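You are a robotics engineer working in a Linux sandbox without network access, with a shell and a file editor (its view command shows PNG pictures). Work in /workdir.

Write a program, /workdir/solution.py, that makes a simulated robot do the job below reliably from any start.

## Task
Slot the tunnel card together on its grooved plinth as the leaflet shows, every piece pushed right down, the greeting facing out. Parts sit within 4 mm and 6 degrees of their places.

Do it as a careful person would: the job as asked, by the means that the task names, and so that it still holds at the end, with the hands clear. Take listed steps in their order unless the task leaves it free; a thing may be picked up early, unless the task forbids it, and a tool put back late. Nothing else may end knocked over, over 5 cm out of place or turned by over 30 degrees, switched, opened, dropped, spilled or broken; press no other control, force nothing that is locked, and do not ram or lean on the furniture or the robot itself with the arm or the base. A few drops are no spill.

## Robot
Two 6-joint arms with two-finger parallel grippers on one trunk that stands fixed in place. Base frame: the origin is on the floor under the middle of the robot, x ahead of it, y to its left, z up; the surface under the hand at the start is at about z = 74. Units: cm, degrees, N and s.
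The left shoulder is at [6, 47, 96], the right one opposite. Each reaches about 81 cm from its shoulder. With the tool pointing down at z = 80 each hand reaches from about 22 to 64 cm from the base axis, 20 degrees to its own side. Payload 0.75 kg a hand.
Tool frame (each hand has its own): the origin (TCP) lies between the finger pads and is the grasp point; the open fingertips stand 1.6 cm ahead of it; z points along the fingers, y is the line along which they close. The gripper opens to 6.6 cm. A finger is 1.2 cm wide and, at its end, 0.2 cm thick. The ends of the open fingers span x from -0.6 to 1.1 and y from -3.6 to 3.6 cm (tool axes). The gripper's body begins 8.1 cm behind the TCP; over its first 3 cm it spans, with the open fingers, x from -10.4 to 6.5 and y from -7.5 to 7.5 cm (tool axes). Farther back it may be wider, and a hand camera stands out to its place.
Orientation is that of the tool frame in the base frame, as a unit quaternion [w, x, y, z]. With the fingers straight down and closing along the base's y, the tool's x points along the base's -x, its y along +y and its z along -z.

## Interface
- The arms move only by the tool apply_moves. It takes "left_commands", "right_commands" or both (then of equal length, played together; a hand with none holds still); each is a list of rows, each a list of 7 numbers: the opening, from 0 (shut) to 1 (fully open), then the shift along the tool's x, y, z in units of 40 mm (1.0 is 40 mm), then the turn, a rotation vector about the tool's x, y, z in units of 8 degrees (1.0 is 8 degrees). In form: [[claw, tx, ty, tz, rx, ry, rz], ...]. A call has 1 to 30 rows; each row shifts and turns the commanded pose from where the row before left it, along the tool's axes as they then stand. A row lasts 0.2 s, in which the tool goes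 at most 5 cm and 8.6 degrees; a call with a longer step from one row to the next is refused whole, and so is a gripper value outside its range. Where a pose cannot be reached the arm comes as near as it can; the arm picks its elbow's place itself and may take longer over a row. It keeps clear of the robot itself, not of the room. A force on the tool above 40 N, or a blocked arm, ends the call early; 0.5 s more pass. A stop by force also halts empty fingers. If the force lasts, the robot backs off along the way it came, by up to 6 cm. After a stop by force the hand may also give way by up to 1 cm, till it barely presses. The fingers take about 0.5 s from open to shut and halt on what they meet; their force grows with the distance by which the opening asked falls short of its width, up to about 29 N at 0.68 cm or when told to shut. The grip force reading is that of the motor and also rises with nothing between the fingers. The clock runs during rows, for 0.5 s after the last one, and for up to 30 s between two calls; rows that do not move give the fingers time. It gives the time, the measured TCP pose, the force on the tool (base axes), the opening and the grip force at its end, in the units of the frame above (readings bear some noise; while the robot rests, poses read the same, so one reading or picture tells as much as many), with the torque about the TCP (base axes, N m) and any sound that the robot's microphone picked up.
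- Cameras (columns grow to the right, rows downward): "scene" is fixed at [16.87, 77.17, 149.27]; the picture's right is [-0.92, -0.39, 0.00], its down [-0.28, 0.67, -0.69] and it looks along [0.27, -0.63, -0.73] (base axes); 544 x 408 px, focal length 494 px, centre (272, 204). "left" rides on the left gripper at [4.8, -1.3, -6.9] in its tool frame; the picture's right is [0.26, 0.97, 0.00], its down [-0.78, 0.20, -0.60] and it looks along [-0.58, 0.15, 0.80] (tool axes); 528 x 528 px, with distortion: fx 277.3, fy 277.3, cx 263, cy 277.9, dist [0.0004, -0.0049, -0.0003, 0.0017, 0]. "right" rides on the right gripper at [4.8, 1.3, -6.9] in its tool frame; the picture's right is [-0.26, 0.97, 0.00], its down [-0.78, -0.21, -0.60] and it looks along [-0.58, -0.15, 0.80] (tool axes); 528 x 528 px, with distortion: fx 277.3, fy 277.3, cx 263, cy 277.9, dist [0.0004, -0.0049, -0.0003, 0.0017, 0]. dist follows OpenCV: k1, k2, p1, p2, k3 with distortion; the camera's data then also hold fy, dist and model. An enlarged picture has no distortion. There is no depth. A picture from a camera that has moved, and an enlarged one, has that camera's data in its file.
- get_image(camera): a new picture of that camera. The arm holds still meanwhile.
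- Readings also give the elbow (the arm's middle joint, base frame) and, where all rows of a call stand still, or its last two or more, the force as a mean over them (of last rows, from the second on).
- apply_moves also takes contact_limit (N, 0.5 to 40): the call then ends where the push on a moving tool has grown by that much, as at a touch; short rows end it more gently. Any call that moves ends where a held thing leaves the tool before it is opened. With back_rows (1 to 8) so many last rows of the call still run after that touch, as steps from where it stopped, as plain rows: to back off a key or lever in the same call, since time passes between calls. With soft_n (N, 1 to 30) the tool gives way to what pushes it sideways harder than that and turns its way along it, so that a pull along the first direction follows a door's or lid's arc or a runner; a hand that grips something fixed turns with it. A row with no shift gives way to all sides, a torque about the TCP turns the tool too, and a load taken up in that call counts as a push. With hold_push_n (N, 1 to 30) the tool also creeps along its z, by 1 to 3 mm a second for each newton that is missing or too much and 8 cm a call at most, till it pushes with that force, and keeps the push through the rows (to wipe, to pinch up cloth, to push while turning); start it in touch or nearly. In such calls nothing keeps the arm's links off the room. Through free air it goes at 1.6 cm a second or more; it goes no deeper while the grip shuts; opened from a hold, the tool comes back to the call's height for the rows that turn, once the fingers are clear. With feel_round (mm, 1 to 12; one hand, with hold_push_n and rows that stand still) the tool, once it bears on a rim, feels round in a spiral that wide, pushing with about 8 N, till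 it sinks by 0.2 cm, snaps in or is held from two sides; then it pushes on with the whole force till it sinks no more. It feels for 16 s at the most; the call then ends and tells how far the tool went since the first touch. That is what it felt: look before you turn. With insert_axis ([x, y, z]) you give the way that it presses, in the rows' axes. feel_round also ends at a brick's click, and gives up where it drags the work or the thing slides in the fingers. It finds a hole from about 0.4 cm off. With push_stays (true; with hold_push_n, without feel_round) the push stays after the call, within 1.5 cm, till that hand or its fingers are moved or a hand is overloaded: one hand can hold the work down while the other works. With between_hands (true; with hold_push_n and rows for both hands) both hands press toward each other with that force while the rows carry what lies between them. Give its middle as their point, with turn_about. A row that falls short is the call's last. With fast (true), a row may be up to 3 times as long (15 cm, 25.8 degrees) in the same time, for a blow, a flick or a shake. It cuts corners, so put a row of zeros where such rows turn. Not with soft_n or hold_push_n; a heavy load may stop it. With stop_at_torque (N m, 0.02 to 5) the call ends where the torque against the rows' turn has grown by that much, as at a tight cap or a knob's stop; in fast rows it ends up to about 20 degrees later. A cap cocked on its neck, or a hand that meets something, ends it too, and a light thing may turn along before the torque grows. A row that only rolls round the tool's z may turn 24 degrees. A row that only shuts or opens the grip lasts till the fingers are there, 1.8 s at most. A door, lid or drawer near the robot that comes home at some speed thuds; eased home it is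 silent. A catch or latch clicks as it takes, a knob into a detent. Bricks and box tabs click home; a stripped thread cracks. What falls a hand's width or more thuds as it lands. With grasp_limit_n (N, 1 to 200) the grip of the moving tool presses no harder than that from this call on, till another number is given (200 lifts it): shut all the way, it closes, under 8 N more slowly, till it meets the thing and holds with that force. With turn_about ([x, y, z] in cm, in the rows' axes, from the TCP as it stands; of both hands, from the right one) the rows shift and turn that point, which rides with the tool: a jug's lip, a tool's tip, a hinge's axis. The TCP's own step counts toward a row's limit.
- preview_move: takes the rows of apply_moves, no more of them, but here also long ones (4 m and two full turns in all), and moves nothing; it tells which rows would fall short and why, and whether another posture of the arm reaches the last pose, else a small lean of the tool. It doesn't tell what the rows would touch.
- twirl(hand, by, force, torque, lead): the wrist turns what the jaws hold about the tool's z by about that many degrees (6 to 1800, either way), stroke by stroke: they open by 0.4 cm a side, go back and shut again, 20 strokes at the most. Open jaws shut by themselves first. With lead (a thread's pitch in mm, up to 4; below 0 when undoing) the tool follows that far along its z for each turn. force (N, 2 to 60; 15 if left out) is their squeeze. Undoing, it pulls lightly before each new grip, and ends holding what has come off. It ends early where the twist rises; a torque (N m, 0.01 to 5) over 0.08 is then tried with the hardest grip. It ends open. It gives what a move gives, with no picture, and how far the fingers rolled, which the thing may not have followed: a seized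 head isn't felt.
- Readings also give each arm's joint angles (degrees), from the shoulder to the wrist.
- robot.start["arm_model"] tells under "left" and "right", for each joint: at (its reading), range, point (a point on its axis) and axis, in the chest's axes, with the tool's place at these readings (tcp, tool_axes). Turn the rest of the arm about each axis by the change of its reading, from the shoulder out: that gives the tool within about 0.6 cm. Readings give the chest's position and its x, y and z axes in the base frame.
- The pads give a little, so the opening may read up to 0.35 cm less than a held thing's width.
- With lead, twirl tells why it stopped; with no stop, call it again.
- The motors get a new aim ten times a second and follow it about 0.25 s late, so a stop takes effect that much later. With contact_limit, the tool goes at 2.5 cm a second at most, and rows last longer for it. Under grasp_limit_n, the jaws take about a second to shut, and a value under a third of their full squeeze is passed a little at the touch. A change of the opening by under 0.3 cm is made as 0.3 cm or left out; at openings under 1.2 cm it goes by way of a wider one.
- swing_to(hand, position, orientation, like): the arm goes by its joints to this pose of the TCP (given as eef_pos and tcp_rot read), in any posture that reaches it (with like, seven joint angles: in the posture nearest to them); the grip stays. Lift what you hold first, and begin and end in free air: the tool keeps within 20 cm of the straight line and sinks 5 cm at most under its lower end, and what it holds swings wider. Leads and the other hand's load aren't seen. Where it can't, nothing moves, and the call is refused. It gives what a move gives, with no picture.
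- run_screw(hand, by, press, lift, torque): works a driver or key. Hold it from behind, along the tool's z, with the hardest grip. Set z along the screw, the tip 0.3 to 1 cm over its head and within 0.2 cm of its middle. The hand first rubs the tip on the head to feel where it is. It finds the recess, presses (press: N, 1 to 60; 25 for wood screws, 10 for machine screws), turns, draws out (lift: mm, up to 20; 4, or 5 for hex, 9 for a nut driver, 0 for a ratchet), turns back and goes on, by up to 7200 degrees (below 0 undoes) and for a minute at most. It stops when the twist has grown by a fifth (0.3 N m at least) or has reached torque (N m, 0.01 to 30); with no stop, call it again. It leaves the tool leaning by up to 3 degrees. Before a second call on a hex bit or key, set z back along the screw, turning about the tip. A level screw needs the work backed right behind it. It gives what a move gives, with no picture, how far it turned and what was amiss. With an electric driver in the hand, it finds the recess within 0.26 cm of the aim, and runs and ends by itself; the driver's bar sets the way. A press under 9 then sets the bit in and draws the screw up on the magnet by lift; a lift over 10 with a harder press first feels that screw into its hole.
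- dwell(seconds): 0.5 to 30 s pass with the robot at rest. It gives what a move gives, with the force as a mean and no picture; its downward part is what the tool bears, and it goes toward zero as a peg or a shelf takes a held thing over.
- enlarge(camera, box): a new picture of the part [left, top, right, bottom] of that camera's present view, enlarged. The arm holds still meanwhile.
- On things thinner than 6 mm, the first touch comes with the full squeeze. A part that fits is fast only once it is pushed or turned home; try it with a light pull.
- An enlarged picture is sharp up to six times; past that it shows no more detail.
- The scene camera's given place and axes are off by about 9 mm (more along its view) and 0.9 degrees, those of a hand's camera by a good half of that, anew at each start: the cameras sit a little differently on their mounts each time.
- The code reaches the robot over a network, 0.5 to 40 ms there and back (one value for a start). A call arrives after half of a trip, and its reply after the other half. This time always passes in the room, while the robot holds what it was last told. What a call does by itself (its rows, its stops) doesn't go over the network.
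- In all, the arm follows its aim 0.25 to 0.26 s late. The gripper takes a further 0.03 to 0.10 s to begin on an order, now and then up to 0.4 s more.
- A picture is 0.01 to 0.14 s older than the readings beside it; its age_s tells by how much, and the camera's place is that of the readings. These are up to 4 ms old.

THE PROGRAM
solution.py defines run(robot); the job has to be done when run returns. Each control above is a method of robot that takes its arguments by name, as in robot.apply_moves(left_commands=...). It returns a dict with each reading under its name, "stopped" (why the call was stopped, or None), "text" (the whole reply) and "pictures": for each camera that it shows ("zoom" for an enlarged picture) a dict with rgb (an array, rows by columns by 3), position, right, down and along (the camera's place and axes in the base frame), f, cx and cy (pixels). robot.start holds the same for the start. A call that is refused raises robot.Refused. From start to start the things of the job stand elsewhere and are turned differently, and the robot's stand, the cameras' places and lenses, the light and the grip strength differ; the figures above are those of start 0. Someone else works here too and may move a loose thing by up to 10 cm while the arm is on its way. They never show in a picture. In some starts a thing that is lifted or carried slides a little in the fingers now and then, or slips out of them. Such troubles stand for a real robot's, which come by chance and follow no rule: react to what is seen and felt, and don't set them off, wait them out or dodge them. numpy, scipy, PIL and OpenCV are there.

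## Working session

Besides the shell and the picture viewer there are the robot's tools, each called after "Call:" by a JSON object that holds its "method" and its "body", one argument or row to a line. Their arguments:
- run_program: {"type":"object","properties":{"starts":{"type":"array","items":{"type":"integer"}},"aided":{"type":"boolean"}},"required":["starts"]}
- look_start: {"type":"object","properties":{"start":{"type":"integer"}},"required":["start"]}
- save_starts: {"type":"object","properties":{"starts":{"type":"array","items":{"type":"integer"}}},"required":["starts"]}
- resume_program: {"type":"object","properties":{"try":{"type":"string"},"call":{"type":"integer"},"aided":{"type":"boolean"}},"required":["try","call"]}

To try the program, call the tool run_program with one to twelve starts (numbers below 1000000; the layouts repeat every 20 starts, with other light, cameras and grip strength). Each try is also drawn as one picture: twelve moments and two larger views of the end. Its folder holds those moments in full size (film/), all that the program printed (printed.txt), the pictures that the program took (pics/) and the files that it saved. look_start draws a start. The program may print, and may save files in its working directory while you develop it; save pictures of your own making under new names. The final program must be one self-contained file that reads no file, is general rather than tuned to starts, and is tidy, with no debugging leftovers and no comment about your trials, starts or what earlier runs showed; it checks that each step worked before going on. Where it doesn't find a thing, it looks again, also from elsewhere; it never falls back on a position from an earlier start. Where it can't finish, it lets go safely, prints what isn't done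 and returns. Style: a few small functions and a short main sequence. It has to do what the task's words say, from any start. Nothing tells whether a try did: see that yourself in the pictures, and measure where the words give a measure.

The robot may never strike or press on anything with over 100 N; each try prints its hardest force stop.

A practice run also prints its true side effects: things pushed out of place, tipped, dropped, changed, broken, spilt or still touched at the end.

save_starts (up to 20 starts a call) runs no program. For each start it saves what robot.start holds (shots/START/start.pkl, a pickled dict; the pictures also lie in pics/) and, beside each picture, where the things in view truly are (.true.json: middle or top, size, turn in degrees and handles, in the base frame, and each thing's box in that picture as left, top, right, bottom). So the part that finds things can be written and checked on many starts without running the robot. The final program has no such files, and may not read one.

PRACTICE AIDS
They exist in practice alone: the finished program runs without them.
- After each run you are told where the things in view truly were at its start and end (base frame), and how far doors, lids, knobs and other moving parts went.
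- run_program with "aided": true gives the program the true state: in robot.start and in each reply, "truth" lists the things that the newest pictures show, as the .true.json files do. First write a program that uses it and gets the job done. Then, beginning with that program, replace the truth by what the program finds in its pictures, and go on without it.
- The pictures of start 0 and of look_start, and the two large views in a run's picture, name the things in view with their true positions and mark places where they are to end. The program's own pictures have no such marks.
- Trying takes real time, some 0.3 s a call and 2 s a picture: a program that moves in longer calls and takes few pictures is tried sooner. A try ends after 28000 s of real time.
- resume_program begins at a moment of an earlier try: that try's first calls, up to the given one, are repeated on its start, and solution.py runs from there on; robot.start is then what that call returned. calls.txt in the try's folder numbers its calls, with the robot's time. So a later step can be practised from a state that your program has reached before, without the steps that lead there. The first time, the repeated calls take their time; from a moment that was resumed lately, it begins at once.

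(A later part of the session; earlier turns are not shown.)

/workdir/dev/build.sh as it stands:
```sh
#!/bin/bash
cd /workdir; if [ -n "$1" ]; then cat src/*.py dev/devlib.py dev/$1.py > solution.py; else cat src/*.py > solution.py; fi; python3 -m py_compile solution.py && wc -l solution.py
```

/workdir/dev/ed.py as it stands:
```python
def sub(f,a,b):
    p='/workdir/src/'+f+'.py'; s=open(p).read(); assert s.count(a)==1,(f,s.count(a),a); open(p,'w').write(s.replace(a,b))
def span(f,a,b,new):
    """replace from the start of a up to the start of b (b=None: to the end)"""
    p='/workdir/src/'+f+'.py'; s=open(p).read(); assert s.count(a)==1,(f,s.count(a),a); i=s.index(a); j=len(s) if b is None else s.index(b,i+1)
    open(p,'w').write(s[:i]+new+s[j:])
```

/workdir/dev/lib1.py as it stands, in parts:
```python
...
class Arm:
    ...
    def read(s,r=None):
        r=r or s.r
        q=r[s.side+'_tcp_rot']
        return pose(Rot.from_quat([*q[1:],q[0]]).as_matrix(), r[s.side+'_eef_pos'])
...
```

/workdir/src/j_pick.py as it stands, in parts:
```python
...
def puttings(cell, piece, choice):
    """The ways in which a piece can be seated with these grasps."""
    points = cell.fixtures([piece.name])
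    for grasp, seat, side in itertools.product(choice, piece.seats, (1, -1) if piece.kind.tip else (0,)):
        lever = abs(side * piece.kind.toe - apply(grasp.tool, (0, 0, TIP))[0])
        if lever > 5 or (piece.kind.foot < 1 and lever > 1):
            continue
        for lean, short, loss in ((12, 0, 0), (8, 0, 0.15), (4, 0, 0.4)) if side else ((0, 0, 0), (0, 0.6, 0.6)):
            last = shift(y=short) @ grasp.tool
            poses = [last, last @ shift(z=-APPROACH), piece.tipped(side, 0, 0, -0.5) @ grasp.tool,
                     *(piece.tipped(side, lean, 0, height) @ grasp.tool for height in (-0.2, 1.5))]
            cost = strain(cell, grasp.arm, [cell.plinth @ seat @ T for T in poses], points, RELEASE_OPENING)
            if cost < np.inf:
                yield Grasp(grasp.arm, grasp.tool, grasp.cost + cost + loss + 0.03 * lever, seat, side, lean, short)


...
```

```bash
cd /workdir; python3 - <<'E'
exec(open('/workdir/dev/ed.py').read())
sub('j_pick',"((12, 0, 0), (8, 0, 0.15), (4, 0, 0.4))","((8, 0, 0), (4, 0, 0.25))")
E
cat dev/devlib.py dev/t9.py; dev/build.sh full; (time python3 dev/t9.py) 2>&1 | tail -30
```

```text
# ---- dev only
import os, pickle, time, sys
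from PIL import Image
np.set_printoptions(precision=2, suppress=True, linewidth=170)
class Proxy:
    def __init__(s, robot, n=0): s._r=robot; s.n=n; s.start=robot.start; s.Refused=robot.Refused; s.truth=robot.start.get('truth')
    def __getattr__(s, name):
        f=getattr(s._r,name)
        def call(**kw):
            r=f(**kw); s.n+=1
            if r.get('truth'): s.truth=r['truth']
            return r
        return call
def freeze(o):
    if isinstance(o,(list,tuple)): return type(o)(freeze(x) for x in o)
    if isinstance(o,dict): return {k:freeze(v) for k,v in o.items()}
    if isinstance(o,Proxy): return None
    if isinstance(o,Arm): return ('@arm',o.side)
    if type(o).__name__ in ('View','Body','Piece','Fit'): return ('@obj',type(o).__name__,freeze({k:v for k,v in o.__dict__.items() if k not in('kind',)}))
    return o
def thaw(o,cell=None):
    if isinstance(o,tuple) and len(o) and isinstance(o[0],str):
        if o[0]=='@arm': return cell.arms[o[1]=='right']
        if o[0]=='@obj':
            c=globals()[o[1]]; x=c.__new__(c); x.__dict__.update(thaw(o[2],cell))
            if o[1]=='Piece': x.kind=KINDS[PIECES[x.name][0]]
            return x
    if isinstance(o,(list,tuple)): return type(o)(thaw(x,cell) for x in o)
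    if isinstance(o,dict): return {k:thaw(v,cell) for k,v in o.items()}
    return o
def checkpoint(cell,name):
    d=dict(n=cell.robot.n,cell=freeze({k:v for k,v in cell.__dict__.items() if k!='arms'}),arms=[freeze(a.__dict__) for a in cell.arms])
    pickle.dump(d,open(f'ck_{name}.pkl','wb')); print('CHECKPOINT',name,cell.robot.n)
def restore(robot,path):
    d=pickle.load(open(path,'rb')); cell=Cell.__new__(Cell); cell.arms=[Arm.__new__(Arm),Arm.__new__(Arm)]
    for a,x in zip(cell.arms,d['arms']): a.__dict__.update(thaw(x,cell))
    cell.__dict__.update(thaw(d['cell'],cell))
    cell.robot=Proxy(robot,d['n']) if robot else None
    cell.__dict__.setdefault('last_moved',cell.arms[0])
    for a in cell.arms: a.robot=cell.robot
    return cell
def keep(name,view):
    pickle.dump(freeze(view),open(name+'.pkl','wb')); Image.fromarray(view.rgb.astype('uint8')).save(name+'.png')
def load(path): return thaw(pickle.load(open(path,'rb')))
def draw(view,items,name,blockers=(),k=2):
    im=cv2.resize(view.rgb.astype('uint8'),None,fx=k,fy=k,interpolation=cv2.INTER_CUBIC)
    for shape,T in items:
        e=shape.edges(apply(inv(T),view.camera[:3,3])); P=apply(T,e[:,:3]); ok=view.sees(P,blockers)
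        for p in (view.pixels(P)[ok]+.5)*k-.5: cv2.circle(im,tuple(int(round(c*16)) for c in p),14,(0,255,0),-1,cv2.LINE_AA,4)
    Image.fromarray(im).save(name)
def true(cell,name,k=0):
    return [t for t in cell.robot.truth if name in t['name']][k]
exec(open('/workdir/dev/off.py').read())
def desc(g):
    t=apply(g.tool,(0,0,TIP)); return f"{g.arm.side[0]}{t[0]:+.1f}/{np.degrees(np.arctan2(-g.tool[0,2],-g.tool[1,2])):+.0f}{'c' if g.tool[0,0]>0 else 'h'}"
for s in range(20):
    cell=layout(s); cell.plinth=cell.board@shift(np.clip(cell.board[1,3],-2,3.5),-5.5,2.4); row=[]; t0=time.time()
    for p in cell.pieces:
        try: r=plan(cell,p)
        except Trouble: r=None
        if r is None: row.append('NONE')
        else:
            a,b,H=r; row.append((desc(a)+'>' if H is not None else '')+desc(b)+("S" if b.short else "")+f"@{b.lean}"+f" {b.cost:.1f}"); p.seat=b.seat
        p.state='seated'
    print(s,' | '.join(row),round(time.time()-t0))
1598 solution.py
0 l-5.1/-45h@8 0.0 | r+5.1/+45c@8 0.3 | l-5.1/-45h@8 0.3 | r+5.1/+45c@8 0.3 | l-5.1/-45h@8 0.3 | l-0.6/+10c@0 0.5 | l-0.6/+10c@0 0.5 | l-0.9/-45h@4 0.5 | r+0.9/+55h@8 0.2 | r+2.6/+58c>l-1.0/+5c@8 0.7 6
1 l-5.1/-45h@8 0.0 | r+5.1/+45c@8 0.3 | l-5.1/-45h@8 0.3 | r+5.1/+45c@8 0.3 | l-5.1/-45h@8 0.3 | l+0.6/-10h@0 0.5 | l-0.6/+10c@0 0.5 | l-0.9/-45h@8 0.5 | r+0.9/+55h@8 0.2 | r+1.0/-0h@8 0.8 4
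2 l-5.1/-45h@8 0.0 | r+5.1/+45c@8 0.3 | l-5.1/-45h@8 0.3 | r+5.1/+45c@8 0.3 | l-5.1/-45h@8 0.3 | l+0.6/-10h@0 0.5 | l-0.6/+10c@0 0.5 | l-0.9/-45h@4 0.6 | r+0.9/+55h@8 0.2 | r+1.0/-0h@8 0.9 5
3 l-5.1/-45h@8 0.0 | l-5.1/-45h@8 0.3 | l-5.1/-45h@8 0.3 | r+5.1/+55c@8 0.3 | l-5.1/-45h@8 0.3 | l-0.6/+10c@0 0.5 | l-0.6/+10c@0 0.5 | l-0.9/-45h@4 0.7 | r+0.9/+55h@8 0.2 | l+1.0/-0h@8 0.7 5
4 l-5.1/-45h@8 0.0 | r+5.1/+45c@8 0.3 | l-5.1/-45h@8 0.3 | r+5.1/+45c@8 0.3 | l-5.1/-45h@8 0.3 | l-0.6/+10c@0 0.5 | l+0.6/-30hS@0 0.8 | r+0.9/+45c>l-0.9/-55c@8 0.2 | r+0.9/+55h@8 0.2 | r+1.0/-0h@8 0.6 5
5 l-5.1/-45h@8 0.0 | r+5.1/+45c@8 0.3 | l-5.1/-45h@8 0.3 | r+5.1/+45c@8 0.3 | l-5.1/-45h@8 0.3 | l-0.6/+10c@0 0.5 | l-0.6/+20c@0 0.5 | r+0.9/+45c>l-0.9/-55c@8 0.2 | r+0.9/+55h@8 0.2 | r+1.0/-0h@8 0.6 4
6 l-5.1/-45h@8 0.0 | r+5.1/+45c@8 0.3 | l-5.1/-45h@8 0.3 | r+5.1/+45c@8 0.3 | l-5.1/-45h@8 0.3 | l-0.6/+10c@0 0.5 | l-0.6/+10c@0 0.5 | l-0.9/-45h@4 0.5 | r+0.9/+55h@8 0.2 | r+1.0/-0h@8 0.9 4
7 l-5.1/-45h@8 0.0 | l-5.1/-45h@8 0.3 | l-5.1/-45h@8 0.3 | r+5.1/+55c@8 0.3 | l-5.1/-45h@8 0.3 | l-0.6/+10c@0 0.5 | l-0.6/+10c@0 0.5 | l-0.9/-45h@4 0.5 | r+0.9/+55c@8 0.1 | l+1.0/-5h@8 0.9 4
8 l-5.1/-45h@8 0.0 | r+5.1/+45c@8 0.3 | l-5.1/-45h@8 0.3 | r+5.1/+55c@8 0.3 | l-5.1/-45h@8 0.3 | l+0.6/-10h@0 0.5 | l+0.6/-10h@0 0.5 | l-0.9/-45h@4 0.7 | r+0.9/+45c@8 0.3 | r+1.0/-0h@8 1.0 5
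9 l-5.1/-45h@8 0.0 | r+5.1/+45c@8 0.3 | l-5.1/-45h@8 0.3 | r+5.1/+45c@8 0.3 | l-5.1/-45h@8 0.3 | l-0.6/+10c@0 0.5 | l-0.6/+20c@0 0.5 | r+0.9/+45c>l-0.9/-55c@8 0.3 | r+0.9/+55h@8 0.3 | r+1.0/-0h@8 0.9 4
10 l-5.1/-45h@8 0.0 | l-5.1/-45h@8 0.3 | l-5.1/-45h@8 0.3 | r+5.1/+55c@8 0.3 | l-5.1/-45h@8 0.3 | l-0.6/+10c@0 0.5 | l-0.6/+10c@0 0.5 | l-0.9/-45h@4 0.5 | r+0.9/+55c@8 0.1 | l+1.0/-5h@8 0.8 4
11 l-5.1/-45h@8 0.0 | r+5.1/+45c@8 0.3 | l-5.1/-45h@8 0.3 | r+5.1/+45c@8 0.3 | l-5.1/-45h@8 0.3 | l-0.6/+10c@0 0.5 | l-0.6/+10c@0 0.5 | l-0.9/-45h@8 0.3 | r+0.9/+55c@8 0.1 | r+2.6/+58c>l-1.0/+5c@8 0.7 6
12 l-5.1/-45h@8 0.0 | r+5.1/+45c@8 0.3 | l-5.1/-45h@8 0.3 | r+5.1/+55c@8 0.3 | l-5.1/-45h@8 0.3 | l-0.6/+10c@0 0.5 | l+0.6/-10h@0 0.5 | l-0.9/-45h@4 0.6 | r+0.9/+45h@8 0.4 | r-1.0/+5c@8 1.1 5
13 l-5.1/-45h@8 0.0 | r+5.1/+45c@8 0.3 | l-5.1/-45h@8 0.3 | r+5.1/+45c@8 0.3 | l-5.1/-45h@8 0.3 | l-0.6/+10c@0 0.5 | l+0.6/-40hS@0 0.9 | r+0.9/+45c>l-0.9/-55h@8 0.1 | r+0.9/+55c@8 0.1 | r+1.0/-0h@8 0.6 4
14 l-5.1/-45h@8 0.0 | r+5.1/+45c@8 0.3 | l-5.1/-45h@8 0.3 | r+5.1/+45c@8 0.3 | l-5.1/-45h@8 0.3 | l-0.6/+10c@0 0.5 | l+0.6/-20h@0 0.5 | r+0.9/+45c>l-0.9/-55c@8 0.3 | r+0.9/+55h@8 0.3 | r+1.0/-0c@8 0.6 4
15 l-5.1/-45h@8 0.0 | r+5.1/+45c@8 0.3 | l-5.1/-45h@8 0.3 | r+5.1/+45c@8 0.3 | l-5.1/-45h@8 0.3 | l-0.6/+10c@0 0.5 | l-0.6/+10c@0 0.5 | l-0.9/-45h@8 0.4 | r+0.9/+55c@8 0.1 | r+2.6/+58c>l-1.0/+5c@8 0.7 5
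16 l-5.1/-45h@8 0.0 | r+5.1/+45c@8 0.3 | l-5.1/-45h@8 0.3 | r+5.1/+45c@8 0.3 | l-5.1/-45h@8 0.3 | l-0.6/+10c@0 0.5 | l+0.6/-30hS@0 0.8 | r+0.9/+45c>l-0.9/-55c@8 0.2 | r+0.9/+55h@8 0.2 | r+1.0/-0h@8 0.6 4
17 l-5.1/-45h@8 0.0 | r+5.1/+45c@8 0.3 | l-5.1/-45h@8 0.3 | r+5.1/+45c@8 0.3 | l-5.1/-45h@8 0.3 | l-0.6/+10c@0 0.5 | l+0.6/-20h@0 0.5 | r+0.9/+45c>l-0.9/-55c@8 0.2 | r+0.9/+55h@8 0.2 | r+1.0/-0h@8 0.8 5
18 l-5.1/-45h@8 0.0 | r+5.1/+45c@8 0.3 | l-5.1/-45h@8 0.3 | r+5.1/+45c@8 0.3 | l-5.1/-45h@8 0.3 | l-0.6/+10c@0 0.5 | l+0.6/-20h@0 0.5 | r+0.9/+45c>l-0.9/-55c@8 0.2 | r+0.9/+55c@8 0.1 | r+1.0/-0h@8 1.0 5
19 l-5.1/-45h@8 0.0 | r+5.1/+45c@8 0.3 | l-5.1/-45h@8 0.3 | r+5.1/+45c@8 0.3 | l-5.1/-45h@8 0.3 | l-0.6/+10c@0 0.5 | l-0.6/+10c@0 0.5 | l-0.9/-45h@8 0.4 | r+0.9/+55c@8 0.2 | r+2.6/+58c>l-1.0/+5c@8 0.7 5

real	1m33.582s
user	1m33.557s
sys	0m0.120s
```

Call:
{"method": "run_program", "body": {
  "starts": [60,61,62,63,64,65,66,67,68,69,70,71],
  "aided": true
}}

```text
start 60: the program ran to its end; ended at 1349 s after 681 calls; force stops 0; side effects: none; picture: runs/039_start60/film.png
truly, at the start (base frame, cm): grooved plinth middle [43.7, 11.2, 76.3], turned 87.0 degrees; yellow back panel middle [50.7, 45.0, 80.7], turned -90.0 degrees; purple frame middle [41.3, -18.6, 80.7], turned -90.0 degrees; green frame middle [31.4, 44.9, 80.7], turned -90.0 degrees; pink frame middle [50.8, -18.6, 80.7], turned -90.0 degrees; white frame middle [40.9, 45.0, 80.7], turned -90.0 degrees; slotted strip middle [45.8, 30.0, 76.8], turned -90.0 degrees; slotted strip middle [36.3, 30.0, 76.8], turned -90.0 degrees; orange card butterfly middle [32.0, -15.9, 78.1], turned -90.0 degrees; blue card butterfly middle [32.0, -3.9, 78.1], turned -90.0 degrees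; greeting plaque middle [44.0, -3.6, 76.9], turned -90.0 degrees; grey project board middle [40.9, 13.2, 75.1], turned -90.0 degrees; tunnel card leaflet middle [70.1, 5.7, 87.3], turned -94.0 degrees
truly, at the end (base frame, cm): grooved plinth middle [34.9, 10.4, 76.3], turned -92.0 degrees; yellow back panel middle [40.7, 10.2, 81.9], turned -92.0 degrees; purple frame middle [38.7, 10.3, 81.9], turned -92.0 degrees; green frame middle [36.7, 10.4, 81.9], turned -92.0 degrees; pink frame middle [34.7, 10.4, 81.9], turned -92.0 degrees; white frame middle [32.7, 10.5, 81.9], turned -92.0 degrees; slotted strip middle [36.5, 5.2, 87.3], turned -2.0 degrees; slotted strip middle [36.9, 15.5, 87.3], turned -2.0 degrees; orange card butterfly middle [31.0, 15.8, 79.3], turned -92.0 degrees; blue card butterfly middle [30.5, 5.2, 79.3], turned -92.0 degrees; greeting plaque middle [28.7, 10.6, 78.1], turned -92.0 degrees; grey project board middle [40.7, 13.2, 75.1], turned -90.0 degrees

yel 0.00 pur 0.03 gre 0.06 pin 0.01 whi 0.02 lef 0.03 rig 0.02 ora 0.12 t3 blu 0.05 gre 0.02

start 61: the program ran to its end; ended at 1007 s after 470 calls; force stops 0; side effects: fly orange is still touched; picture: runs/039_start61/film.png
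truly, at the start (base frame, cm): grooved plinth middle [37.3, 6.7, 76.3], turned 90.0 degrees; yellow back panel middle [50.9, 40.5, 80.7], turned -91.0 degrees; purple frame middle [39.6, -22.8, 80.7], turned -91.0 degrees; green frame middle [31.6, 41.0, 80.7], turned -91.0 degrees; pink frame middle [49.1, -23.1, 80.7], turned -91.0 degrees; white frame middle [41.1, 40.8, 80.7], turned -91.0 degrees; slotted strip middle [45.5, 25.6, 76.8], turned -91.0 degrees; slotted strip middle [36.0, 25.9, 76.8], turned -91.0 degrees; orange card butterfly middle [30.4, -19.8, 78.1], turned -91.0 degrees; blue card butterfly middle [30.7, -7.8, 78.1], turned -91.0 degrees; greeting plaque middle [42.7, -7.9, 76.9], turned -91.0 degrees; grey project board middle [40.1, 9.0, 75.1], turned -91.0 degrees
truly, at the end (base frame, cm): grooved plinth middle [34.7, 7.0, 76.3], turned -93.0 degrees; yellow back panel middle [40.5, 6.7, 81.9], turned -93.0 degrees; purple frame middle [38.5, 6.8, 81.9], turned -93.0 degrees; green frame middle [36.5, 6.9, 81.9], turned -93.0 degrees; pink frame middle [34.5, 7.0, 81.9], turned -93.0 degrees; white frame middle [32.5, 7.2, 81.9], turned -93.0 degrees; slotted strip middle [36.8, 12.1, 87.3], turned -3.0 degrees; slotted strip middle [36.2, 1.7, 87.3], turned 177.0 degrees; orange card butterfly middle [28.9, -18.0, 78.1], turned -94.0 degrees; blue card butterfly middle [30.6, -7.8, 78.1], turned -92.0 degrees; greeting plaque middle [42.6, -7.9, 76.9], turned -92.0 degrees; grey project board middle [40.0, 9.0, 75.1], turned -92.0 degrees
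the left arm was held up: out of reach.
the right arm was held up: out of reach.
the left arm was held up: out of reach.
the left arm was held up: out of reach.
the left arm was held up: out of reach.
the left arm was held up: out of reach.
the left arm was held up: out of reach.
the left arm was held up: out of reach.
the left arm was held up: out of reach.
the left arm was held up: out of reach.
the left arm was held up: out of reach.
the left arm was held up: out of reach.
the left arm was held up: out of reach.
Not done: orange butterfly, blue butterfly, greeting plaque
Not done: taking the hands away
yel 0.01 pur 0.01 gre 0.01 pin 0.01 whi 0.08 lef 0.07 rig 0.08 ora 30.59 blu 9.81 gre 20.78

start 62: the program ran to its end; ended at 1126 s after 630 calls; force stops 0; side effects: none; picture: runs/039_start62/film.png
truly, at the start (base frame, cm): grooved plinth middle [41.8, 6.6, 76.3], turned -83.0 degrees; yellow back panel middle [46.5, 40.1, 80.7], turned -90.0 degrees; purple frame middle [37.3, -23.6, 80.7], turned -90.0 degrees; green frame middle [27.2, 39.9, 80.7], turned -90.0 degrees; pink frame middle [46.8, -23.5, 80.7], turned -90.0 degrees; white frame middle [36.7, 40.0, 80.7], turned -90.0 degrees; slotted strip middle [41.6, 25.0, 76.8], turned -90.0 degrees; slotted strip middle [32.1, 24.9, 76.8], turned -90.0 degrees; orange card butterfly middle [28.0, -20.9, 78.1], turned -90.0 degrees; blue card butterfly middle [27.9, -8.9, 78.1], turned -90.0 degrees; greeting plaque middle [39.9, -8.6, 76.9], turned -90.0 degrees; grey project board middle [36.8, 8.2, 75.1], turned -90.0 degrees; tunnel card leaflet middle [64.9, -1.5, 87.3], turned -84.0 degrees
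truly, at the end (base frame, cm): grooved plinth middle [31.3, 4.8, 76.3], turned -88.0 degrees; yellow back panel middle [37.1, 5.1, 81.9], turned -88.0 degrees; purple frame middle [35.1, 5.0, 81.9], turned -88.0 degrees; green frame middle [33.0, 5.0, 81.9], turned -88.0 degrees; pink frame middle [31.1, 4.9, 81.9], turned -88.0 degrees; white frame middle [29.0, 4.8, 81.9], turned -88.0 degrees; slotted strip middle [32.8, 10.1, 87.3], turned -178.0 degrees; slotted strip middle [33.2, -0.2, 87.3], turned 3.0 degrees; orange card butterfly middle [26.9, 9.9, 79.3], turned -88.0 degrees; blue card butterfly middle [27.3, -0.6, 79.3], turned -88.0 degrees; greeting plaque middle [25.0, 4.5, 78.1], turned -88.0 degrees

yel 0.10 pur 0.07 gre 0.17 pin 0.11 whi 0.13 lef 0.16 rig 0.11 ora 0.05 blu 0.05 gre 0.13

start 63: the program ran to its end; ended at 1498 s after 821 calls; force stops 0; side effects: none; picture: runs/039_start63/film.png
truly, at the start (base frame, cm): grooved plinth middle [33.7, 16.6, 76.3], turned -5.0 degrees; yellow back panel middle [48.0, 50.3, 80.7], turned -90.0 degrees; purple frame middle [38.2, -13.3, 80.7], turned -90.0 degrees; green frame middle [28.7, 50.3, 80.7], turned -90.0 degrees; pink frame middle [47.7, -13.3, 80.7], turned -90.0 degrees; white frame middle [38.2, 50.3, 80.7], turned -90.0 degrees; slotted strip middle [43.0, 35.3, 76.8], turned -90.0 degrees; slotted strip middle [33.5, 35.3, 76.8], turned -90.0 degrees; orange card butterfly middle [29.0, -10.5, 78.1], turned -90.0 degrees; blue card butterfly middle [29.0, 1.5, 78.1], turned -90.0 degrees; greeting plaque middle [41.0, 1.7, 76.9], turned -90.0 degrees; grey project board middle [38.0, 18.5, 75.1], turned -90.0 degrees; tunnel card leaflet middle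 [64.0, 17.3, 87.3], turned -91.0 degrees
truly, at the end (base frame, cm): grooved plinth middle [30.7, 15.0, 76.3], turned -88.0 degrees; yellow back panel middle [36.5, 15.2, 81.9], turned -88.0 degrees; purple frame middle [34.5, 15.2, 81.9], turned -88.0 degrees; green frame middle [32.5, 15.1, 81.9], turned -88.0 degrees; pink frame middle [30.5, 15.0, 81.9], turned -88.0 degrees; white frame middle [28.5, 15.0, 81.9], turned -88.0 degrees; slotted strip middle [32.4, 20.3, 87.3], turned 2.0 degrees; slotted strip middle [32.7, 9.9, 87.3], turned 2.0 degrees; orange card butterfly middle [26.3, 20.1, 79.3], turned -87.0 degrees; blue card butterfly middle [26.6, 9.6, 79.3], turned -88.0 degrees; greeting plaque middle [24.5, 14.7, 78.1], turned -88.0 degrees; grey project board middle [37.7, 18.5, 75.1], turned -90.0 degrees
the plinth is not where it was.
yel 0.00 pur 0.07 gre 0.04 pin 0.01 whi 0.08 lef 0.13 rig 0.03 ora 0.05 blu 0.10 t2 gre 0.08

start 64: the program ran to its end; ended at 1117 s after 611 calls; force stops 0; side effects: none; picture: runs/039_start64/film.png
truly, at the start (base frame, cm): grooved plinth middle [46.8, 4.4, 76.3], turned -91.0 degrees; yellow back panel middle [56.4, 36.0, 80.7], turned -91.0 degrees; purple frame middle [45.4, -27.4, 80.7], turned -91.0 degrees; green frame middle [37.1, 36.4, 80.7], turned -91.0 degrees; pink frame middle [54.9, -27.6, 80.7], turned -91.0 degrees; white frame middle [46.6, 36.2, 80.7], turned -91.0 degrees; slotted strip middle [51.1, 21.1, 76.8], turned -91.0 degrees; slotted strip middle [41.6, 21.3, 76.8], turned -91.0 degrees; orange card butterfly middle [36.2, -24.4, 78.1], turned -91.0 degrees; blue card butterfly middle [36.5, -12.4, 78.1], turned -91.0 degrees; greeting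 plaque middle [48.5, -12.5, 76.9], turned -91.0 degrees; grey project board middle [45.8, 4.4, 75.1], turned -91.0 degrees
truly, at the end (base frame, cm): grooved plinth middle [40.1, 1.4, 76.3], turned -89.0 degrees; yellow back panel middle [45.9, 1.4, 81.9], turned -89.0 degrees; purple frame middle [43.9, 1.5, 81.9], turned -89.0 degrees; green frame middle [41.9, 1.4, 81.9], turned -89.0 degrees; pink frame middle [39.9, 1.4, 81.9], turned -89.0 degrees; white frame middle [37.9, 1.3, 81.9], turned -89.0 degrees; slotted strip middle [42.0, -3.8, 87.3], turned -179.0 degrees; slotted strip middle [41.8, 6.6, 87.3], turned -179.0 degrees; orange card butterfly middle [35.9, 6.7, 79.3], turned -89.0 degrees; blue card butterfly middle [36.0, -3.9, 79.3], turned -89.0 degrees; greeting plaque middle [33.9, 1.3, 78.1], turned -89.0 degrees

yel 0.10 pur 0.03 gre 0.03 pin 0.00 whi 0.06 lef 0.03 rig 0.09 ora 0.12 blu 0.07 gre 0.01

start 65: the program ran to its end; ended at 1160 s after 578 calls; force stops 0; side effects: none; picture: runs/039_start65/film.png
truly, at the start (base frame, cm): grooved plinth middle [36.1, 3.3, 76.3], turned 101.0 degrees; yellow back panel middle [51.7, 36.2, 80.7], turned -90.0 degrees; purple frame middle [41.9, -27.4, 80.7], turned -90.0 degrees; green frame middle [32.4, 36.2, 80.7], turned -90.0 degrees; pink frame middle [51.4, -27.4, 80.7], turned -90.0 degrees; white frame middle [41.9, 36.2, 80.7], turned -90.0 degrees; slotted strip middle [46.7, 21.2, 76.8], turned -90.0 degrees; slotted strip middle [37.2, 21.2, 76.8], turned -90.0 degrees; orange card butterfly middle [32.7, -24.6, 78.1], turned -90.0 degrees; blue card butterfly middle [32.7, -12.6, 78.1], turned -90.0 degrees; greeting plaque middle [44.7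, -12.4, 76.9], turned -90.0 degrees; grey project board middle [41.7, 4.4, 75.1], turned -90.0 degrees; tunnel card leaflet middle [70.5, -2.9, 87.3], turned -83.0 degrees
truly, at the end (base frame, cm): grooved plinth middle [35.3, 0.8, 76.3], turned -86.0 degrees; yellow back panel middle [40.8, 1.1, 81.9], turned -86.0 degrees; purple frame middle [38.8, 1.0, 81.9], turned -86.0 degrees; green frame middle [36.8, 0.8, 81.9], turned -86.0 degrees; pink frame middle [34.8, 0.7, 81.9], turned -86.0 degrees; white frame middle [32.9, 0.6, 81.9], turned -86.0 degrees; slotted strip middle [37.0, -4.3, 87.3], turned -176.0 degrees; slotted strip middle [36.3, 6.0, 87.3], turned 4.0 degrees; orange card butterfly middle [30.7, 5.8, 79.3], turned -87.0 degrees; blue card butterfly middle [31.4, -4.7, 79.3], turned -86.0 degrees; greeting plaque middle [29.1, 0.4, 78.1], turned -86.0 degrees

yel 0.30[ 0.08 -0.29  0.  ] t3 pur 0.30[ 0.04 -0.29  0.  ] t3 gre 0.32[ 0.1 -0.3  0. ] t3 pin 0.31[ 0.06 -0.31  0.  ] t3 whi 0.21[ 0.03 -0.21  0.  ] t3 lef 0.44[ 0.02 -0.44 -0.  ] rig 0.46[ 0.07 -0.46 -0.  ] ora 0.04 blu 0.11 gre 0.04

start 66: the program ran to its end; ended at 830 s after 357 calls; force stops 0; side effects: none; picture: runs/039_start66/film.png
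truly, at the start (base frame, cm): grooved plinth middle [38.4, 9.2, 76.3], turned -90.0 degrees; yellow back panel middle [47.6, 41.0, 80.7], turned -90.0 degrees; purple frame middle [37.4, -22.6, 80.7], turned -90.0 degrees; green frame middle [28.3, 41.1, 80.7], turned -90.0 degrees; pink frame middle [46.9, -22.6, 80.7], turned -90.0 degrees; white frame middle [37.8, 41.0, 80.7], turned -90.0 degrees; slotted strip middle [42.5, 26.0, 76.8], turned -90.0 degrees; slotted strip middle [33.0, 26.1, 76.8], turned -90.0 degrees; orange card butterfly middle [28.2, -19.7, 78.1], turned -90.0 degrees; blue card butterfly middle [28.3, -7.7, 78.1], turned -90.0 degrees; greeting plaque middle [40.3, -7.6, 76.9], turned -90.0 degrees; grey project board middle [37.4, 9.2, 75.1], turned -90.0 degrees; tunnel card leaflet middle [63.8, 7.4, 87.3], turned -93.0 degrees
truly, at the end (base frame, cm): grooved plinth middle [32.0, 6.3, 76.3], turned -91.0 degrees; yellow back panel middle [37.8, 6.2, 81.9], turned -91.0 degrees; purple frame middle [35.8, 6.3, 81.9], turned -91.0 degrees; green frame middle [33.8, 6.3, 81.9], turned -91.0 degrees; pink frame middle [51.8, -34.2, 75.4], turned -9.0 degrees; white frame middle [37.7, 41.0, 80.7], turned -91.0 degrees; slotted strip middle [42.4, 25.9, 76.8], turned -91.0 degrees; slotted strip middle [32.9, 26.0, 76.8], turned -91.0 degrees; orange card butterfly middle [27.9, -19.7, 78.1], turned -91.0 degrees; blue card butterfly middle [28.1, -7.7, 78.1], turned -91.0 degrees; greeting plaque middle [40.1, -7.6, 76.9], turned -91.0 degrees
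the right arm was held up: stopped in row 5 (right hand): the held thing left the tool; the commanded pose is now the measured one.
the pink frame is not in its holder.
the pink frame is not in its holder.
the pink frame is not in its holder.
the pink frame is not in its holder.
the pink frame is not in its holder.
Not done: pink frame, white frame, left strip, right strip, orange butterfly, blue butterfly, greeting plaque
yel 0.00 pur 0.07 gre 0.03 pin 45.64 t90 y82 whi 35.57 t4 lef 18.00 y-90 rig 27.01 y-90 ora 31.40 blu 8.86 gre 20.05

start 67: the program ran to its end; ended at 1485 s after 778 calls; force stops 0; side effects: none; picture: runs/039_start67/film.png
truly, at the start (base frame, cm): grooved plinth middle [40.5, 17.9, 76.3], turned 170.0 degrees; yellow back panel middle [51.4, 51.0, 80.7], turned -91.0 degrees; purple frame middle [40.9, -12.5, 80.7], turned -91.0 degrees; green frame middle [32.1, 51.2, 80.7], turned -91.0 degrees; pink frame middle [50.4, -12.6, 80.7], turned -91.0 degrees; white frame middle [41.6, 51.1, 80.7], turned -91.0 degrees; slotted strip middle [46.3, 36.1, 76.8], turned -91.0 degrees; slotted strip middle [36.8, 36.2, 76.8], turned -91.0 degrees; orange card butterfly middle [31.8, -9.6, 78.1], turned -91.0 degrees; blue card butterfly middle [31.9, 2.4, 78.1], turned -91.0 degrees; greeting plaque middle [43.9, 2.5, 76.9], turned -91.0 degrees; grey project board middle [41.1, 19.3, 75.1], turned -91.0 degrees; tunnel card leaflet middle [72.5, 14.6, 87.3], turned -97.0 degrees
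truly, at the end (base frame, cm): grooved plinth middle [35.0, 15.8, 76.3], turned -90.0 degrees; yellow back panel middle [40.9, 15.9, 81.9], turned -90.0 degrees; purple frame middle [38.8, 15.9, 81.9], turned -90.0 degrees; green frame middle [36.8, 15.9, 81.9], turned -90.0 degrees; pink frame middle [34.8, 15.9, 81.9], turned -90.0 degrees; white frame middle [32.8, 15.9, 81.9], turned -90.0 degrees; slotted strip middle [36.9, 10.7, 87.3], turned -180.0 degrees; slotted strip middle [36.8, 21.0, 87.3], turned 0.0 degrees; orange card butterfly middle [30.8, 21.1, 79.3], turned -90.0 degrees; blue card butterfly middle [30.9, 10.6, 79.3], turned -89.0 degrees; greeting plaque middle [51.4, 51.1, 76.9], turned -91.0 degrees; grey project board middle [41.0, 19.3, 75.1], turned -91.0 degrees
the greeting plaque does not find its groove.
the greeting plaque does not find its groove.
no way to seat the greeting plaque.
no way to seat the greeting plaque.
no way to seat the greeting plaque.
no way to seat the greeting plaque.
Not done: greeting plaque
yel 0.14 pur 0.10 gre 0.10 pin 0.10 whi 0.10 lef 0.06 rig 0.11 ora 0.00 blu 0.14 gre 41.93

start 68: the program ran to its end; ended at 1333 s after 712 calls; force stops 0; side effects: none; picture: runs/039_start68/film.png
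truly, at the start (base frame, cm): grooved plinth middle [40.8, 12.0, 76.3], turned -173.0 degrees; yellow back panel middle [46.8, 45.0, 80.7], turned -90.0 degrees; purple frame middle [36.9, -18.5, 80.7], turned -90.0 degrees; green frame middle [27.5, 45.1, 80.7], turned -90.0 degrees; pink frame middle [46.4, -18.6, 80.7], turned -90.0 degrees; white frame middle [37.0, 45.1, 80.7], turned -90.0 degrees; slotted strip middle [41.8, 30.0, 76.8], turned -90.0 degrees; slotted strip middle [32.3, 30.1, 76.8], turned -90.0 degrees; orange card butterfly middle [27.7, -15.7, 78.1], turned -90.0 degrees; blue card butterfly middle [27.7, -3.7, 78.1], turned -90.0 degrees; greeting plaque middle [39.7, -3.6, 76.9], turned -90.0 degrees; grey project board middle [36.8, 13.3, 75.1], turned -90.0 degrees; tunnel card leaflet middle [64.4, 13.5, 87.3], turned -85.0 degrees
truly, at the end (base frame, cm): grooved plinth middle [31.2, 12.2, 76.3], turned -94.0 degrees; yellow back panel middle [37.0, 11.8, 81.9], turned -94.0 degrees; purple frame middle [35.0, 11.9, 81.9], turned -94.0 degrees; green frame middle [33.0, 12.1, 81.9], turned -94.0 degrees; pink frame middle [31.0, 12.3, 81.9], turned -94.0 degrees; white frame middle [29.0, 12.4, 81.9], turned -94.0 degrees; slotted strip middle [33.4, 17.3, 87.3], turned -5.0 degrees; slotted strip middle [32.6, 6.9, 87.3], turned -5.0 degrees; orange card butterfly middle [27.4, 17.9, 79.3], turned -95.0 degrees; blue card butterfly middle [26.6, 7.3, 79.3], turned -94.0 degrees; greeting plaque middle [25.0, 12.6, 78.1], turned -94.0 degrees; grey project board middle [36.5, 13.5, 75.1], turned -90.0 degrees

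yel 0.01 pur 0.04 gre 0.03 pin 0.09 whi 0.05 lef 0.11 rig 0.06 ora 0.12 blu 0.10 gre 0.04

start 69: the program ran to its end; ended at 1021 s after 512 calls; force stops 0; side effects: none; picture: runs/039_start69/film.png
truly, at the start (base frame, cm): grooved plinth middle [38.0, 2.9, 76.3], turned -90.0 degrees; yellow back panel middle [47.0, 34.8, 80.7], turned -90.0 degrees; purple frame middle [37.3, -28.9, 80.7], turned -90.0 degrees; green frame middle [27.7, 34.7, 80.7], turned -90.0 degrees; pink frame middle [46.8, -28.8, 80.7], turned -90.0 degrees; white frame middle [37.2, 34.7, 80.7], turned -90.0 degrees; slotted strip middle [42.0, 19.7, 76.8], turned -90.0 degrees; slotted strip middle [32.5, 19.7, 76.8], turned -90.0 degrees; orange card butterfly middle [28.1, -26.1, 78.1], turned -90.0 degrees; blue card butterfly middle [28.0, -14.1, 78.1], turned -90.0 degrees; greeting plaque middle [40.0, -13.9, 76.9], turned -90.0 degrees; grey project board middle [37.0, 2.9, 75.1], turned -90.0 degrees; tunnel card leaflet middle [65.1, 3.2, 87.3], turned -85.0 degrees
truly, at the end (base frame, cm): grooved plinth middle [31.7, 0.1, 76.3], turned -87.0 degrees; yellow back panel middle [37.5, 0.4, 81.9], turned -87.0 degrees; purple frame middle [35.5, 0.3, 81.9], turned -87.0 degrees; green frame middle [33.5, 0.2, 81.9], turned -87.0 degrees; pink frame middle [31.5, 0.0, 81.9], turned -87.0 degrees; white frame middle [29.5, -0.1, 81.9], turned -87.0 degrees; slotted strip middle [33.2, 5.3, 87.3], turned -176.0 degrees; slotted strip middle [33.8, -5.0, 87.3], turned -176.0 degrees; orange card butterfly middle [27.2, 5.1, 79.3], turned -87.0 degrees; blue card butterfly middle [27.8, -5.4, 79.3], turned -86.0 degrees; greeting plaque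 middle [25.5, -0.3, 78.1], turned -86.0 degrees

yel 0.01 pur 0.01 gre 0.01 pin 0.09 whi 0.08 lef 0.04 rig 0.07 ora 0.08 blu 0.02 gre 0.08

start 70: the program ran to its end; ended at 1256 s after 671 calls; force stops 1, the hardest at 46 N; side effects: none; picture: runs/039_start70/film.png
truly, at the start (base frame, cm): grooved plinth middle [45.2, 19.2, 76.3], turned -10.0 degrees; yellow back panel middle [51.5, 50.9, 80.7], turned -91.0 degrees; purple frame middle [40.1, -12.4, 80.7], turned -91.0 degrees; green frame middle [32.3, 51.4, 80.7], turned -91.0 degrees; pink frame middle [49.6, -12.7, 80.7], turned -91.0 degrees; white frame middle [41.7, 51.2, 80.7], turned -91.0 degrees; slotted strip middle [46.2, 36.0, 76.8], turned -91.0 degrees; slotted strip middle [36.7, 36.3, 76.8], turned -91.0 degrees; orange card butterfly middle [31.0, -9.4, 78.1], turned -91.0 degrees; blue card butterfly middle [31.3, 2.6, 78.1], turned -91.0 degrees; greeting plaque middle [43.3, 2.5, 76.9], turned -91.0 degrees; grey project board middle [40.7, 19.4, 75.1], turned -91.0 degrees; tunnel card leaflet middle [71.6, 13.6, 87.3], turned -93.0 degrees
truly, at the end (base frame, cm): grooved plinth middle [34.5, 16.9, 76.3], turned -89.0 degrees; yellow back panel middle [40.1, 17.0, 81.9], turned -89.0 degrees; purple frame middle [38.1, 17.0, 81.9], turned -89.0 degrees; green frame middle [36.1, 17.0, 81.9], turned -89.0 degrees; pink frame middle [34.1, 16.8, 81.9], turned -89.0 degrees; white frame middle [32.1, 16.8, 81.9], turned -89.0 degrees; slotted strip middle [35.8, 22.1, 87.3], turned 2.0 degrees; slotted strip middle [36.0, 11.7, 87.3], turned -178.0 degrees; orange card butterfly middle [30.1, 22.1, 79.3], turned -89.0 degrees; blue card butterfly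 middle [30.3, 11.6, 79.3], turned -89.0 degrees; greeting plaque middle [28.4, 16.7, 78.1], turned -89.0 degrees; grey project board middle [40.5, 19.4, 75.1], turned -91.0 degrees
the left arm was held up: stopped in row 5 (left hand): the force on the tool passed its limit at 46 N (the readings are from after the stop)
yel 0.20 t3 pur 0.20[-0.04 -0.2   0.  ] t3 gre 0.21[-0.07 -0.2   0.  ] t3 pin 0.22[ 0.09 -0.2   0.  ] t2 whi 0.21[ 0.06 -0.2   0.  ] t2 lef 0.41[-0.04 -0.41 -0.  ] rig 0.40[ 0.09 -0.39 -0.  ] ora 0.11 t3 blu 0.12 t3 gre 0.14

start 71: the program ran to its end; ended at 1099 s after 596 calls; force stops 0; side effects: none; picture: runs/039_start71/film.png
truly, at the start (base frame, cm): grooved plinth middle [44.9, 13.4, 76.3], turned -9.0 degrees; yellow back panel middle [57.7, 45.1, 80.7], turned -91.0 degrees; purple frame middle [47.4, -18.4, 80.7], turned -91.0 degrees; green frame middle [38.4, 45.2, 80.7], turned -91.0 degrees; pink frame middle [56.8, -18.5, 80.7], turned -91.0 degrees; white frame middle [47.9, 45.2, 80.7], turned -91.0 degrees; slotted strip middle [52.6, 30.1, 76.8], turned -91.0 degrees; slotted strip middle [43.1, 30.2, 76.8], turned -91.0 degrees; orange card butterfly middle [38.2, -15.5, 78.1], turned -91.0 degrees; blue card butterfly middle [38.3, -3.5, 78.1], turned -91.0 degrees; greeting plaque middle [50.3, -3.5, 76.9], turned -91.0 degrees; grey project board middle [47.4, 13.4, 75.1], turned -91.0 degrees
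truly, at the end (base frame, cm): grooved plinth middle [42.0, 10.7, 76.3], turned -90.0 degrees; yellow back panel middle [47.8, 10.7, 81.9], turned -90.0 degrees; purple frame middle [45.8, 10.8, 81.9], turned -90.0 degrees; green frame middle [43.8, 10.8, 81.9], turned -90.0 degrees; pink frame middle [41.8, 10.8, 81.9], turned -89.0 degrees; white frame middle [39.8, 10.7, 81.9], turned -90.0 degrees; slotted strip middle [43.8, 15.9, 87.3], turned -180.0 degrees; slotted strip middle [43.8, 5.6, 87.3], turned 180.0 degrees; orange card butterfly middle [37.8, 16.0, 79.3], turned -89.0 degrees; blue card butterfly middle [37.9, 5.5, 79.3], turned -89.0 degrees; greeting plaque middle [35.9, 10.6, 78.1], turned -89.0 degrees

yel 0.00 pur 0.10 gre 0.10 pin 0.10 whi 0.00 lef 0.06 rig 0.04 ora 0.00 blu 0.14 gre 0.14
```

```bash
cd /workdir; tail -n 45 runs/039_start61/log.txt | cut -c1-260 | head -24; grep -n "hand out" -m2 -B1 -A1 runs/039_start61/calls.txt | cut -c1-400; echo ======; grep -n "== left strip" -A40 runs/039_start65/log.txt | cut -c1-330
```

```text
L 0.58 [-0.    0.03 -0.03  2.65 -0.06 -0.04]
closed [-0.08 -0.13  0.01] 0.1 444

RAISED play < travel < watch < watch_seat < bring < put_in < seat 446
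Setback: the right arm was held up: out of reach.

RAISED play < move < move < clear_hands < persist < run < <lambda> 448
Setback: the left arm was held up: out of reach.

RAISED play < move < move < clear_hands < persist < run < <lambda> 450
Setback: the left arm was held up: out of reach.

RAISED play < move < move < clear_hands < persist < run < <lambda> 452
Setback: the left arm was held up: out of reach.

RAISED play < move < move < clear_hands < persist < run < <lambda> 454
Setback: the left arm was held up: out of reach.

RAISED play < move < move < clear_hands < persist < run < <lambda> 456
Setback: the left arm was held up: out of reach.

RAISED persist < run < <lambda> < logged < run < <module> < _run_code 456
Not done: orange butterfly, blue butterfly, greeting plaque

======
67:== left strip waiting l-0.6/+10c l-0.6/+10c 0.45 0 0 0 355
68-L 0.86 [-0.05 -0.14 -0.03  0.13 -0.06  0.1 ]
69-L 0.59 [-0.    0.01 -0.01  0.42 -0.02 -0.  ]
70-closed [-0.07  0.01 -0.01] 0.14 367
71-P 0.76 [-0.01  0.02 -0.  ] P 0.73 [-0.02  0.   -0.03] 0.66 0.66 0.66 d [-0.07 -0.11 -0.01  0.48 -0.06 -0.2 ] at [-0.25  3.1  -0.03  0.66 -0.2  -0.11] 377
72-[0.01 1.74 0.02][ 0.13  1.57 -0.01][-0.07  1.56  0.11][0.1  1.   0.04][-0.06  0.66  0.02][-0.08  0.56  0.07][-0.03  0.63  0.07][0.06 0.38 0.11][-0.03  0.06  0.19]P 0.72 [ 0.18 -0.01 -0.11] 0.66 0.66 0.66 d [-0.   -0.03  0.   -0.02 -0.04  0.04] at [-0.09 -0.    0.01 -0.31 -0.14  0.14] 395
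73-c [-0.06  0.14  0.  ]P 0.73 [ 0.   -0.01 -0.  ] 0.56 0.53 d [-0.03  0.    0.   -0.05 -0.09 -0.04] INSPECT [-0.03  0.01 -0.01 -0.03 -0.    0.01] seated 399
74-CHECKPOINT right 399
75-
76-== right strip waiting l-0.6/+20c l-0.6/+20c 0.54 0 0 0 399
77-L 0.68 [-0.06 -0.14 -0.04  0.25 -0.02  0.19]
78-L 0.53 [-0.01  0.02  0.02 -0.07 -0.05  0.02]
79-closed [-0.06 -0.01 -0.03] 0.14 408
80-P 0.74 [-0.01 -0.03  0.01] P 0.76 [-0.    0.01  0.01] 0.63 0.64 0.64 d [-0.08 -0.02  0.01  0.15 -0.19 -0.13] at [ 0.05  2.86  0.08  0.26 -0.34 -0.26] 416
81-[-0.03  1.22 -0.02][-0.05  0.8   0.03][-0.05  0.7  -0.05][-0.08  0.37 -0.09][-0.08  0.04 -0.13]P 0.75 [ 0.    0.01 -0.01] 0.72 0.73 0.73 d [-0.02  0.02 -0.01 -0.14 -0.04 -0.03] at [ 0.06  0.04 -0.16  0.14 -0.01 -0.16] 429
82-c [ 0.07 -0.01 -0.13]P 0.68 [-0.    0.   -0.02] 0.82 0.82 d [-0.06 -0.04 -0.05 -0.35 -0.19 -0.25] INSPECT [-0.06 -0.02 -0.06 -0.06 -0.06 -0.03] seated 433
83-CHECKPOINT orang 433
84-
85-== orange butterfly waiting r+0.9/+45c l-0.9/-55c 0.19 -1 8 0 433
86-L 0.73 [-0.03 -0.01 -0.02  0.2  -0.01  0.02]
87-L 0.63 [ 0.01  0.03 -0.03  0.55  0.1  -0.04]
88-closed [-0.01 -0.    0.03] 0.1 443
89-closed [-0.01 -0.03 -0.03] 0.1 452
90-P 0.81 [-0.   -0.03  0.07] P 0.76 [-0.    0.01 -0.04] 0.66 0.65 0.65 d [-0.09 -0.08  0.03 -0.33  0.3  -0.47] at [-0.11  2.23  0.18  7.09 -0.77  7.28] 463
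91- 5,-1,-22 10,0,-23 7,-2,-17 -0,-8,-1 -10,-14,1|-8,-18,13|2,-45,13|5,-67,10|-8,-86,11|-15,-85,9|-8,-90,6P 0.7 [-0.12 -0.12  0.06] 0.51 0.51 0.52 d [ 0.    0.03  0.02  0.11  0.1  -0.13] at [-0.01  0.26  0.   -0.18 -0.28 -0.5 ] 480
92-|-0,-119,-7CATCH True
93-P 0.7 [ 0.08  0.09 -0.11] 0.62 0.62 d [ 0.04  0.07  0.    0.82  0.02 -0.53] INSPECT [0.04 0.08 0.   0.04 0.07 0.  ] seated 484
94-CHECKPOINT blue 484
95-
96-== blue butterfly waiting r+0.9/+55h r+0.9/+55h 0.19 1 8 0 484
97-L 0.72 [-0.05 -0.04 -0.02  0.17  0.02  0.05]
98-L 0.58 [ 0.01  0.04 -0.02  0.61  0.09  0.02]
99-closed [ 0.07 -0.05  0.13] 0.1 493
100-P 0.69 [ 0.02  0.01 -0.01] P 0.71 [-0.   -0.   -0.02] 0.43 0.66 0.66 d [-0.07 -0.3  -0.   -0.43  0.35  3.11] at [ 0.25  1.99 -0.37  7.3   0.58 -4.65] 501
101- -2,3,-40 -3,1,-36 -2,1,-15 0,1,-10 2,2,2 -5,-2,16 2,-2,19 3,-3,22 -3,-1,34 1,-3,43 -2,-2,49 1,1,65|-8,-35,49|-8,-50,37|-5,-66,24|10,-84,8|11,-84,6|7,-92,-3P 0.6 [0.1  0.12 0.86] 0.51 0.49 0.54 d [-0.01 -0.01  0.   -0.15  0.34  0.07] at [-0.03  0.26 -0.07 -0.49  0.03  0.3 ] 523
102-|-5,-121,-41CATCH True
103-P 0.77 [-0.12  0.18  0.58] 0.47 0.52 d [-0.03  0.08 -0.    0.67  0.01  0.23] INSPECT [-0.03  0.08 -0.   -0.03  0.09 -0.  ] seated 527
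104-CHECKPOINT greet 527
105-
106-== greeting plaque waiting r+1.0/-0h r+1.0/-0h 0.6 1 8 0 527
107-L 0.77 [-0.05  0.01 -0.06  0.27 -0.1   0.04]
```

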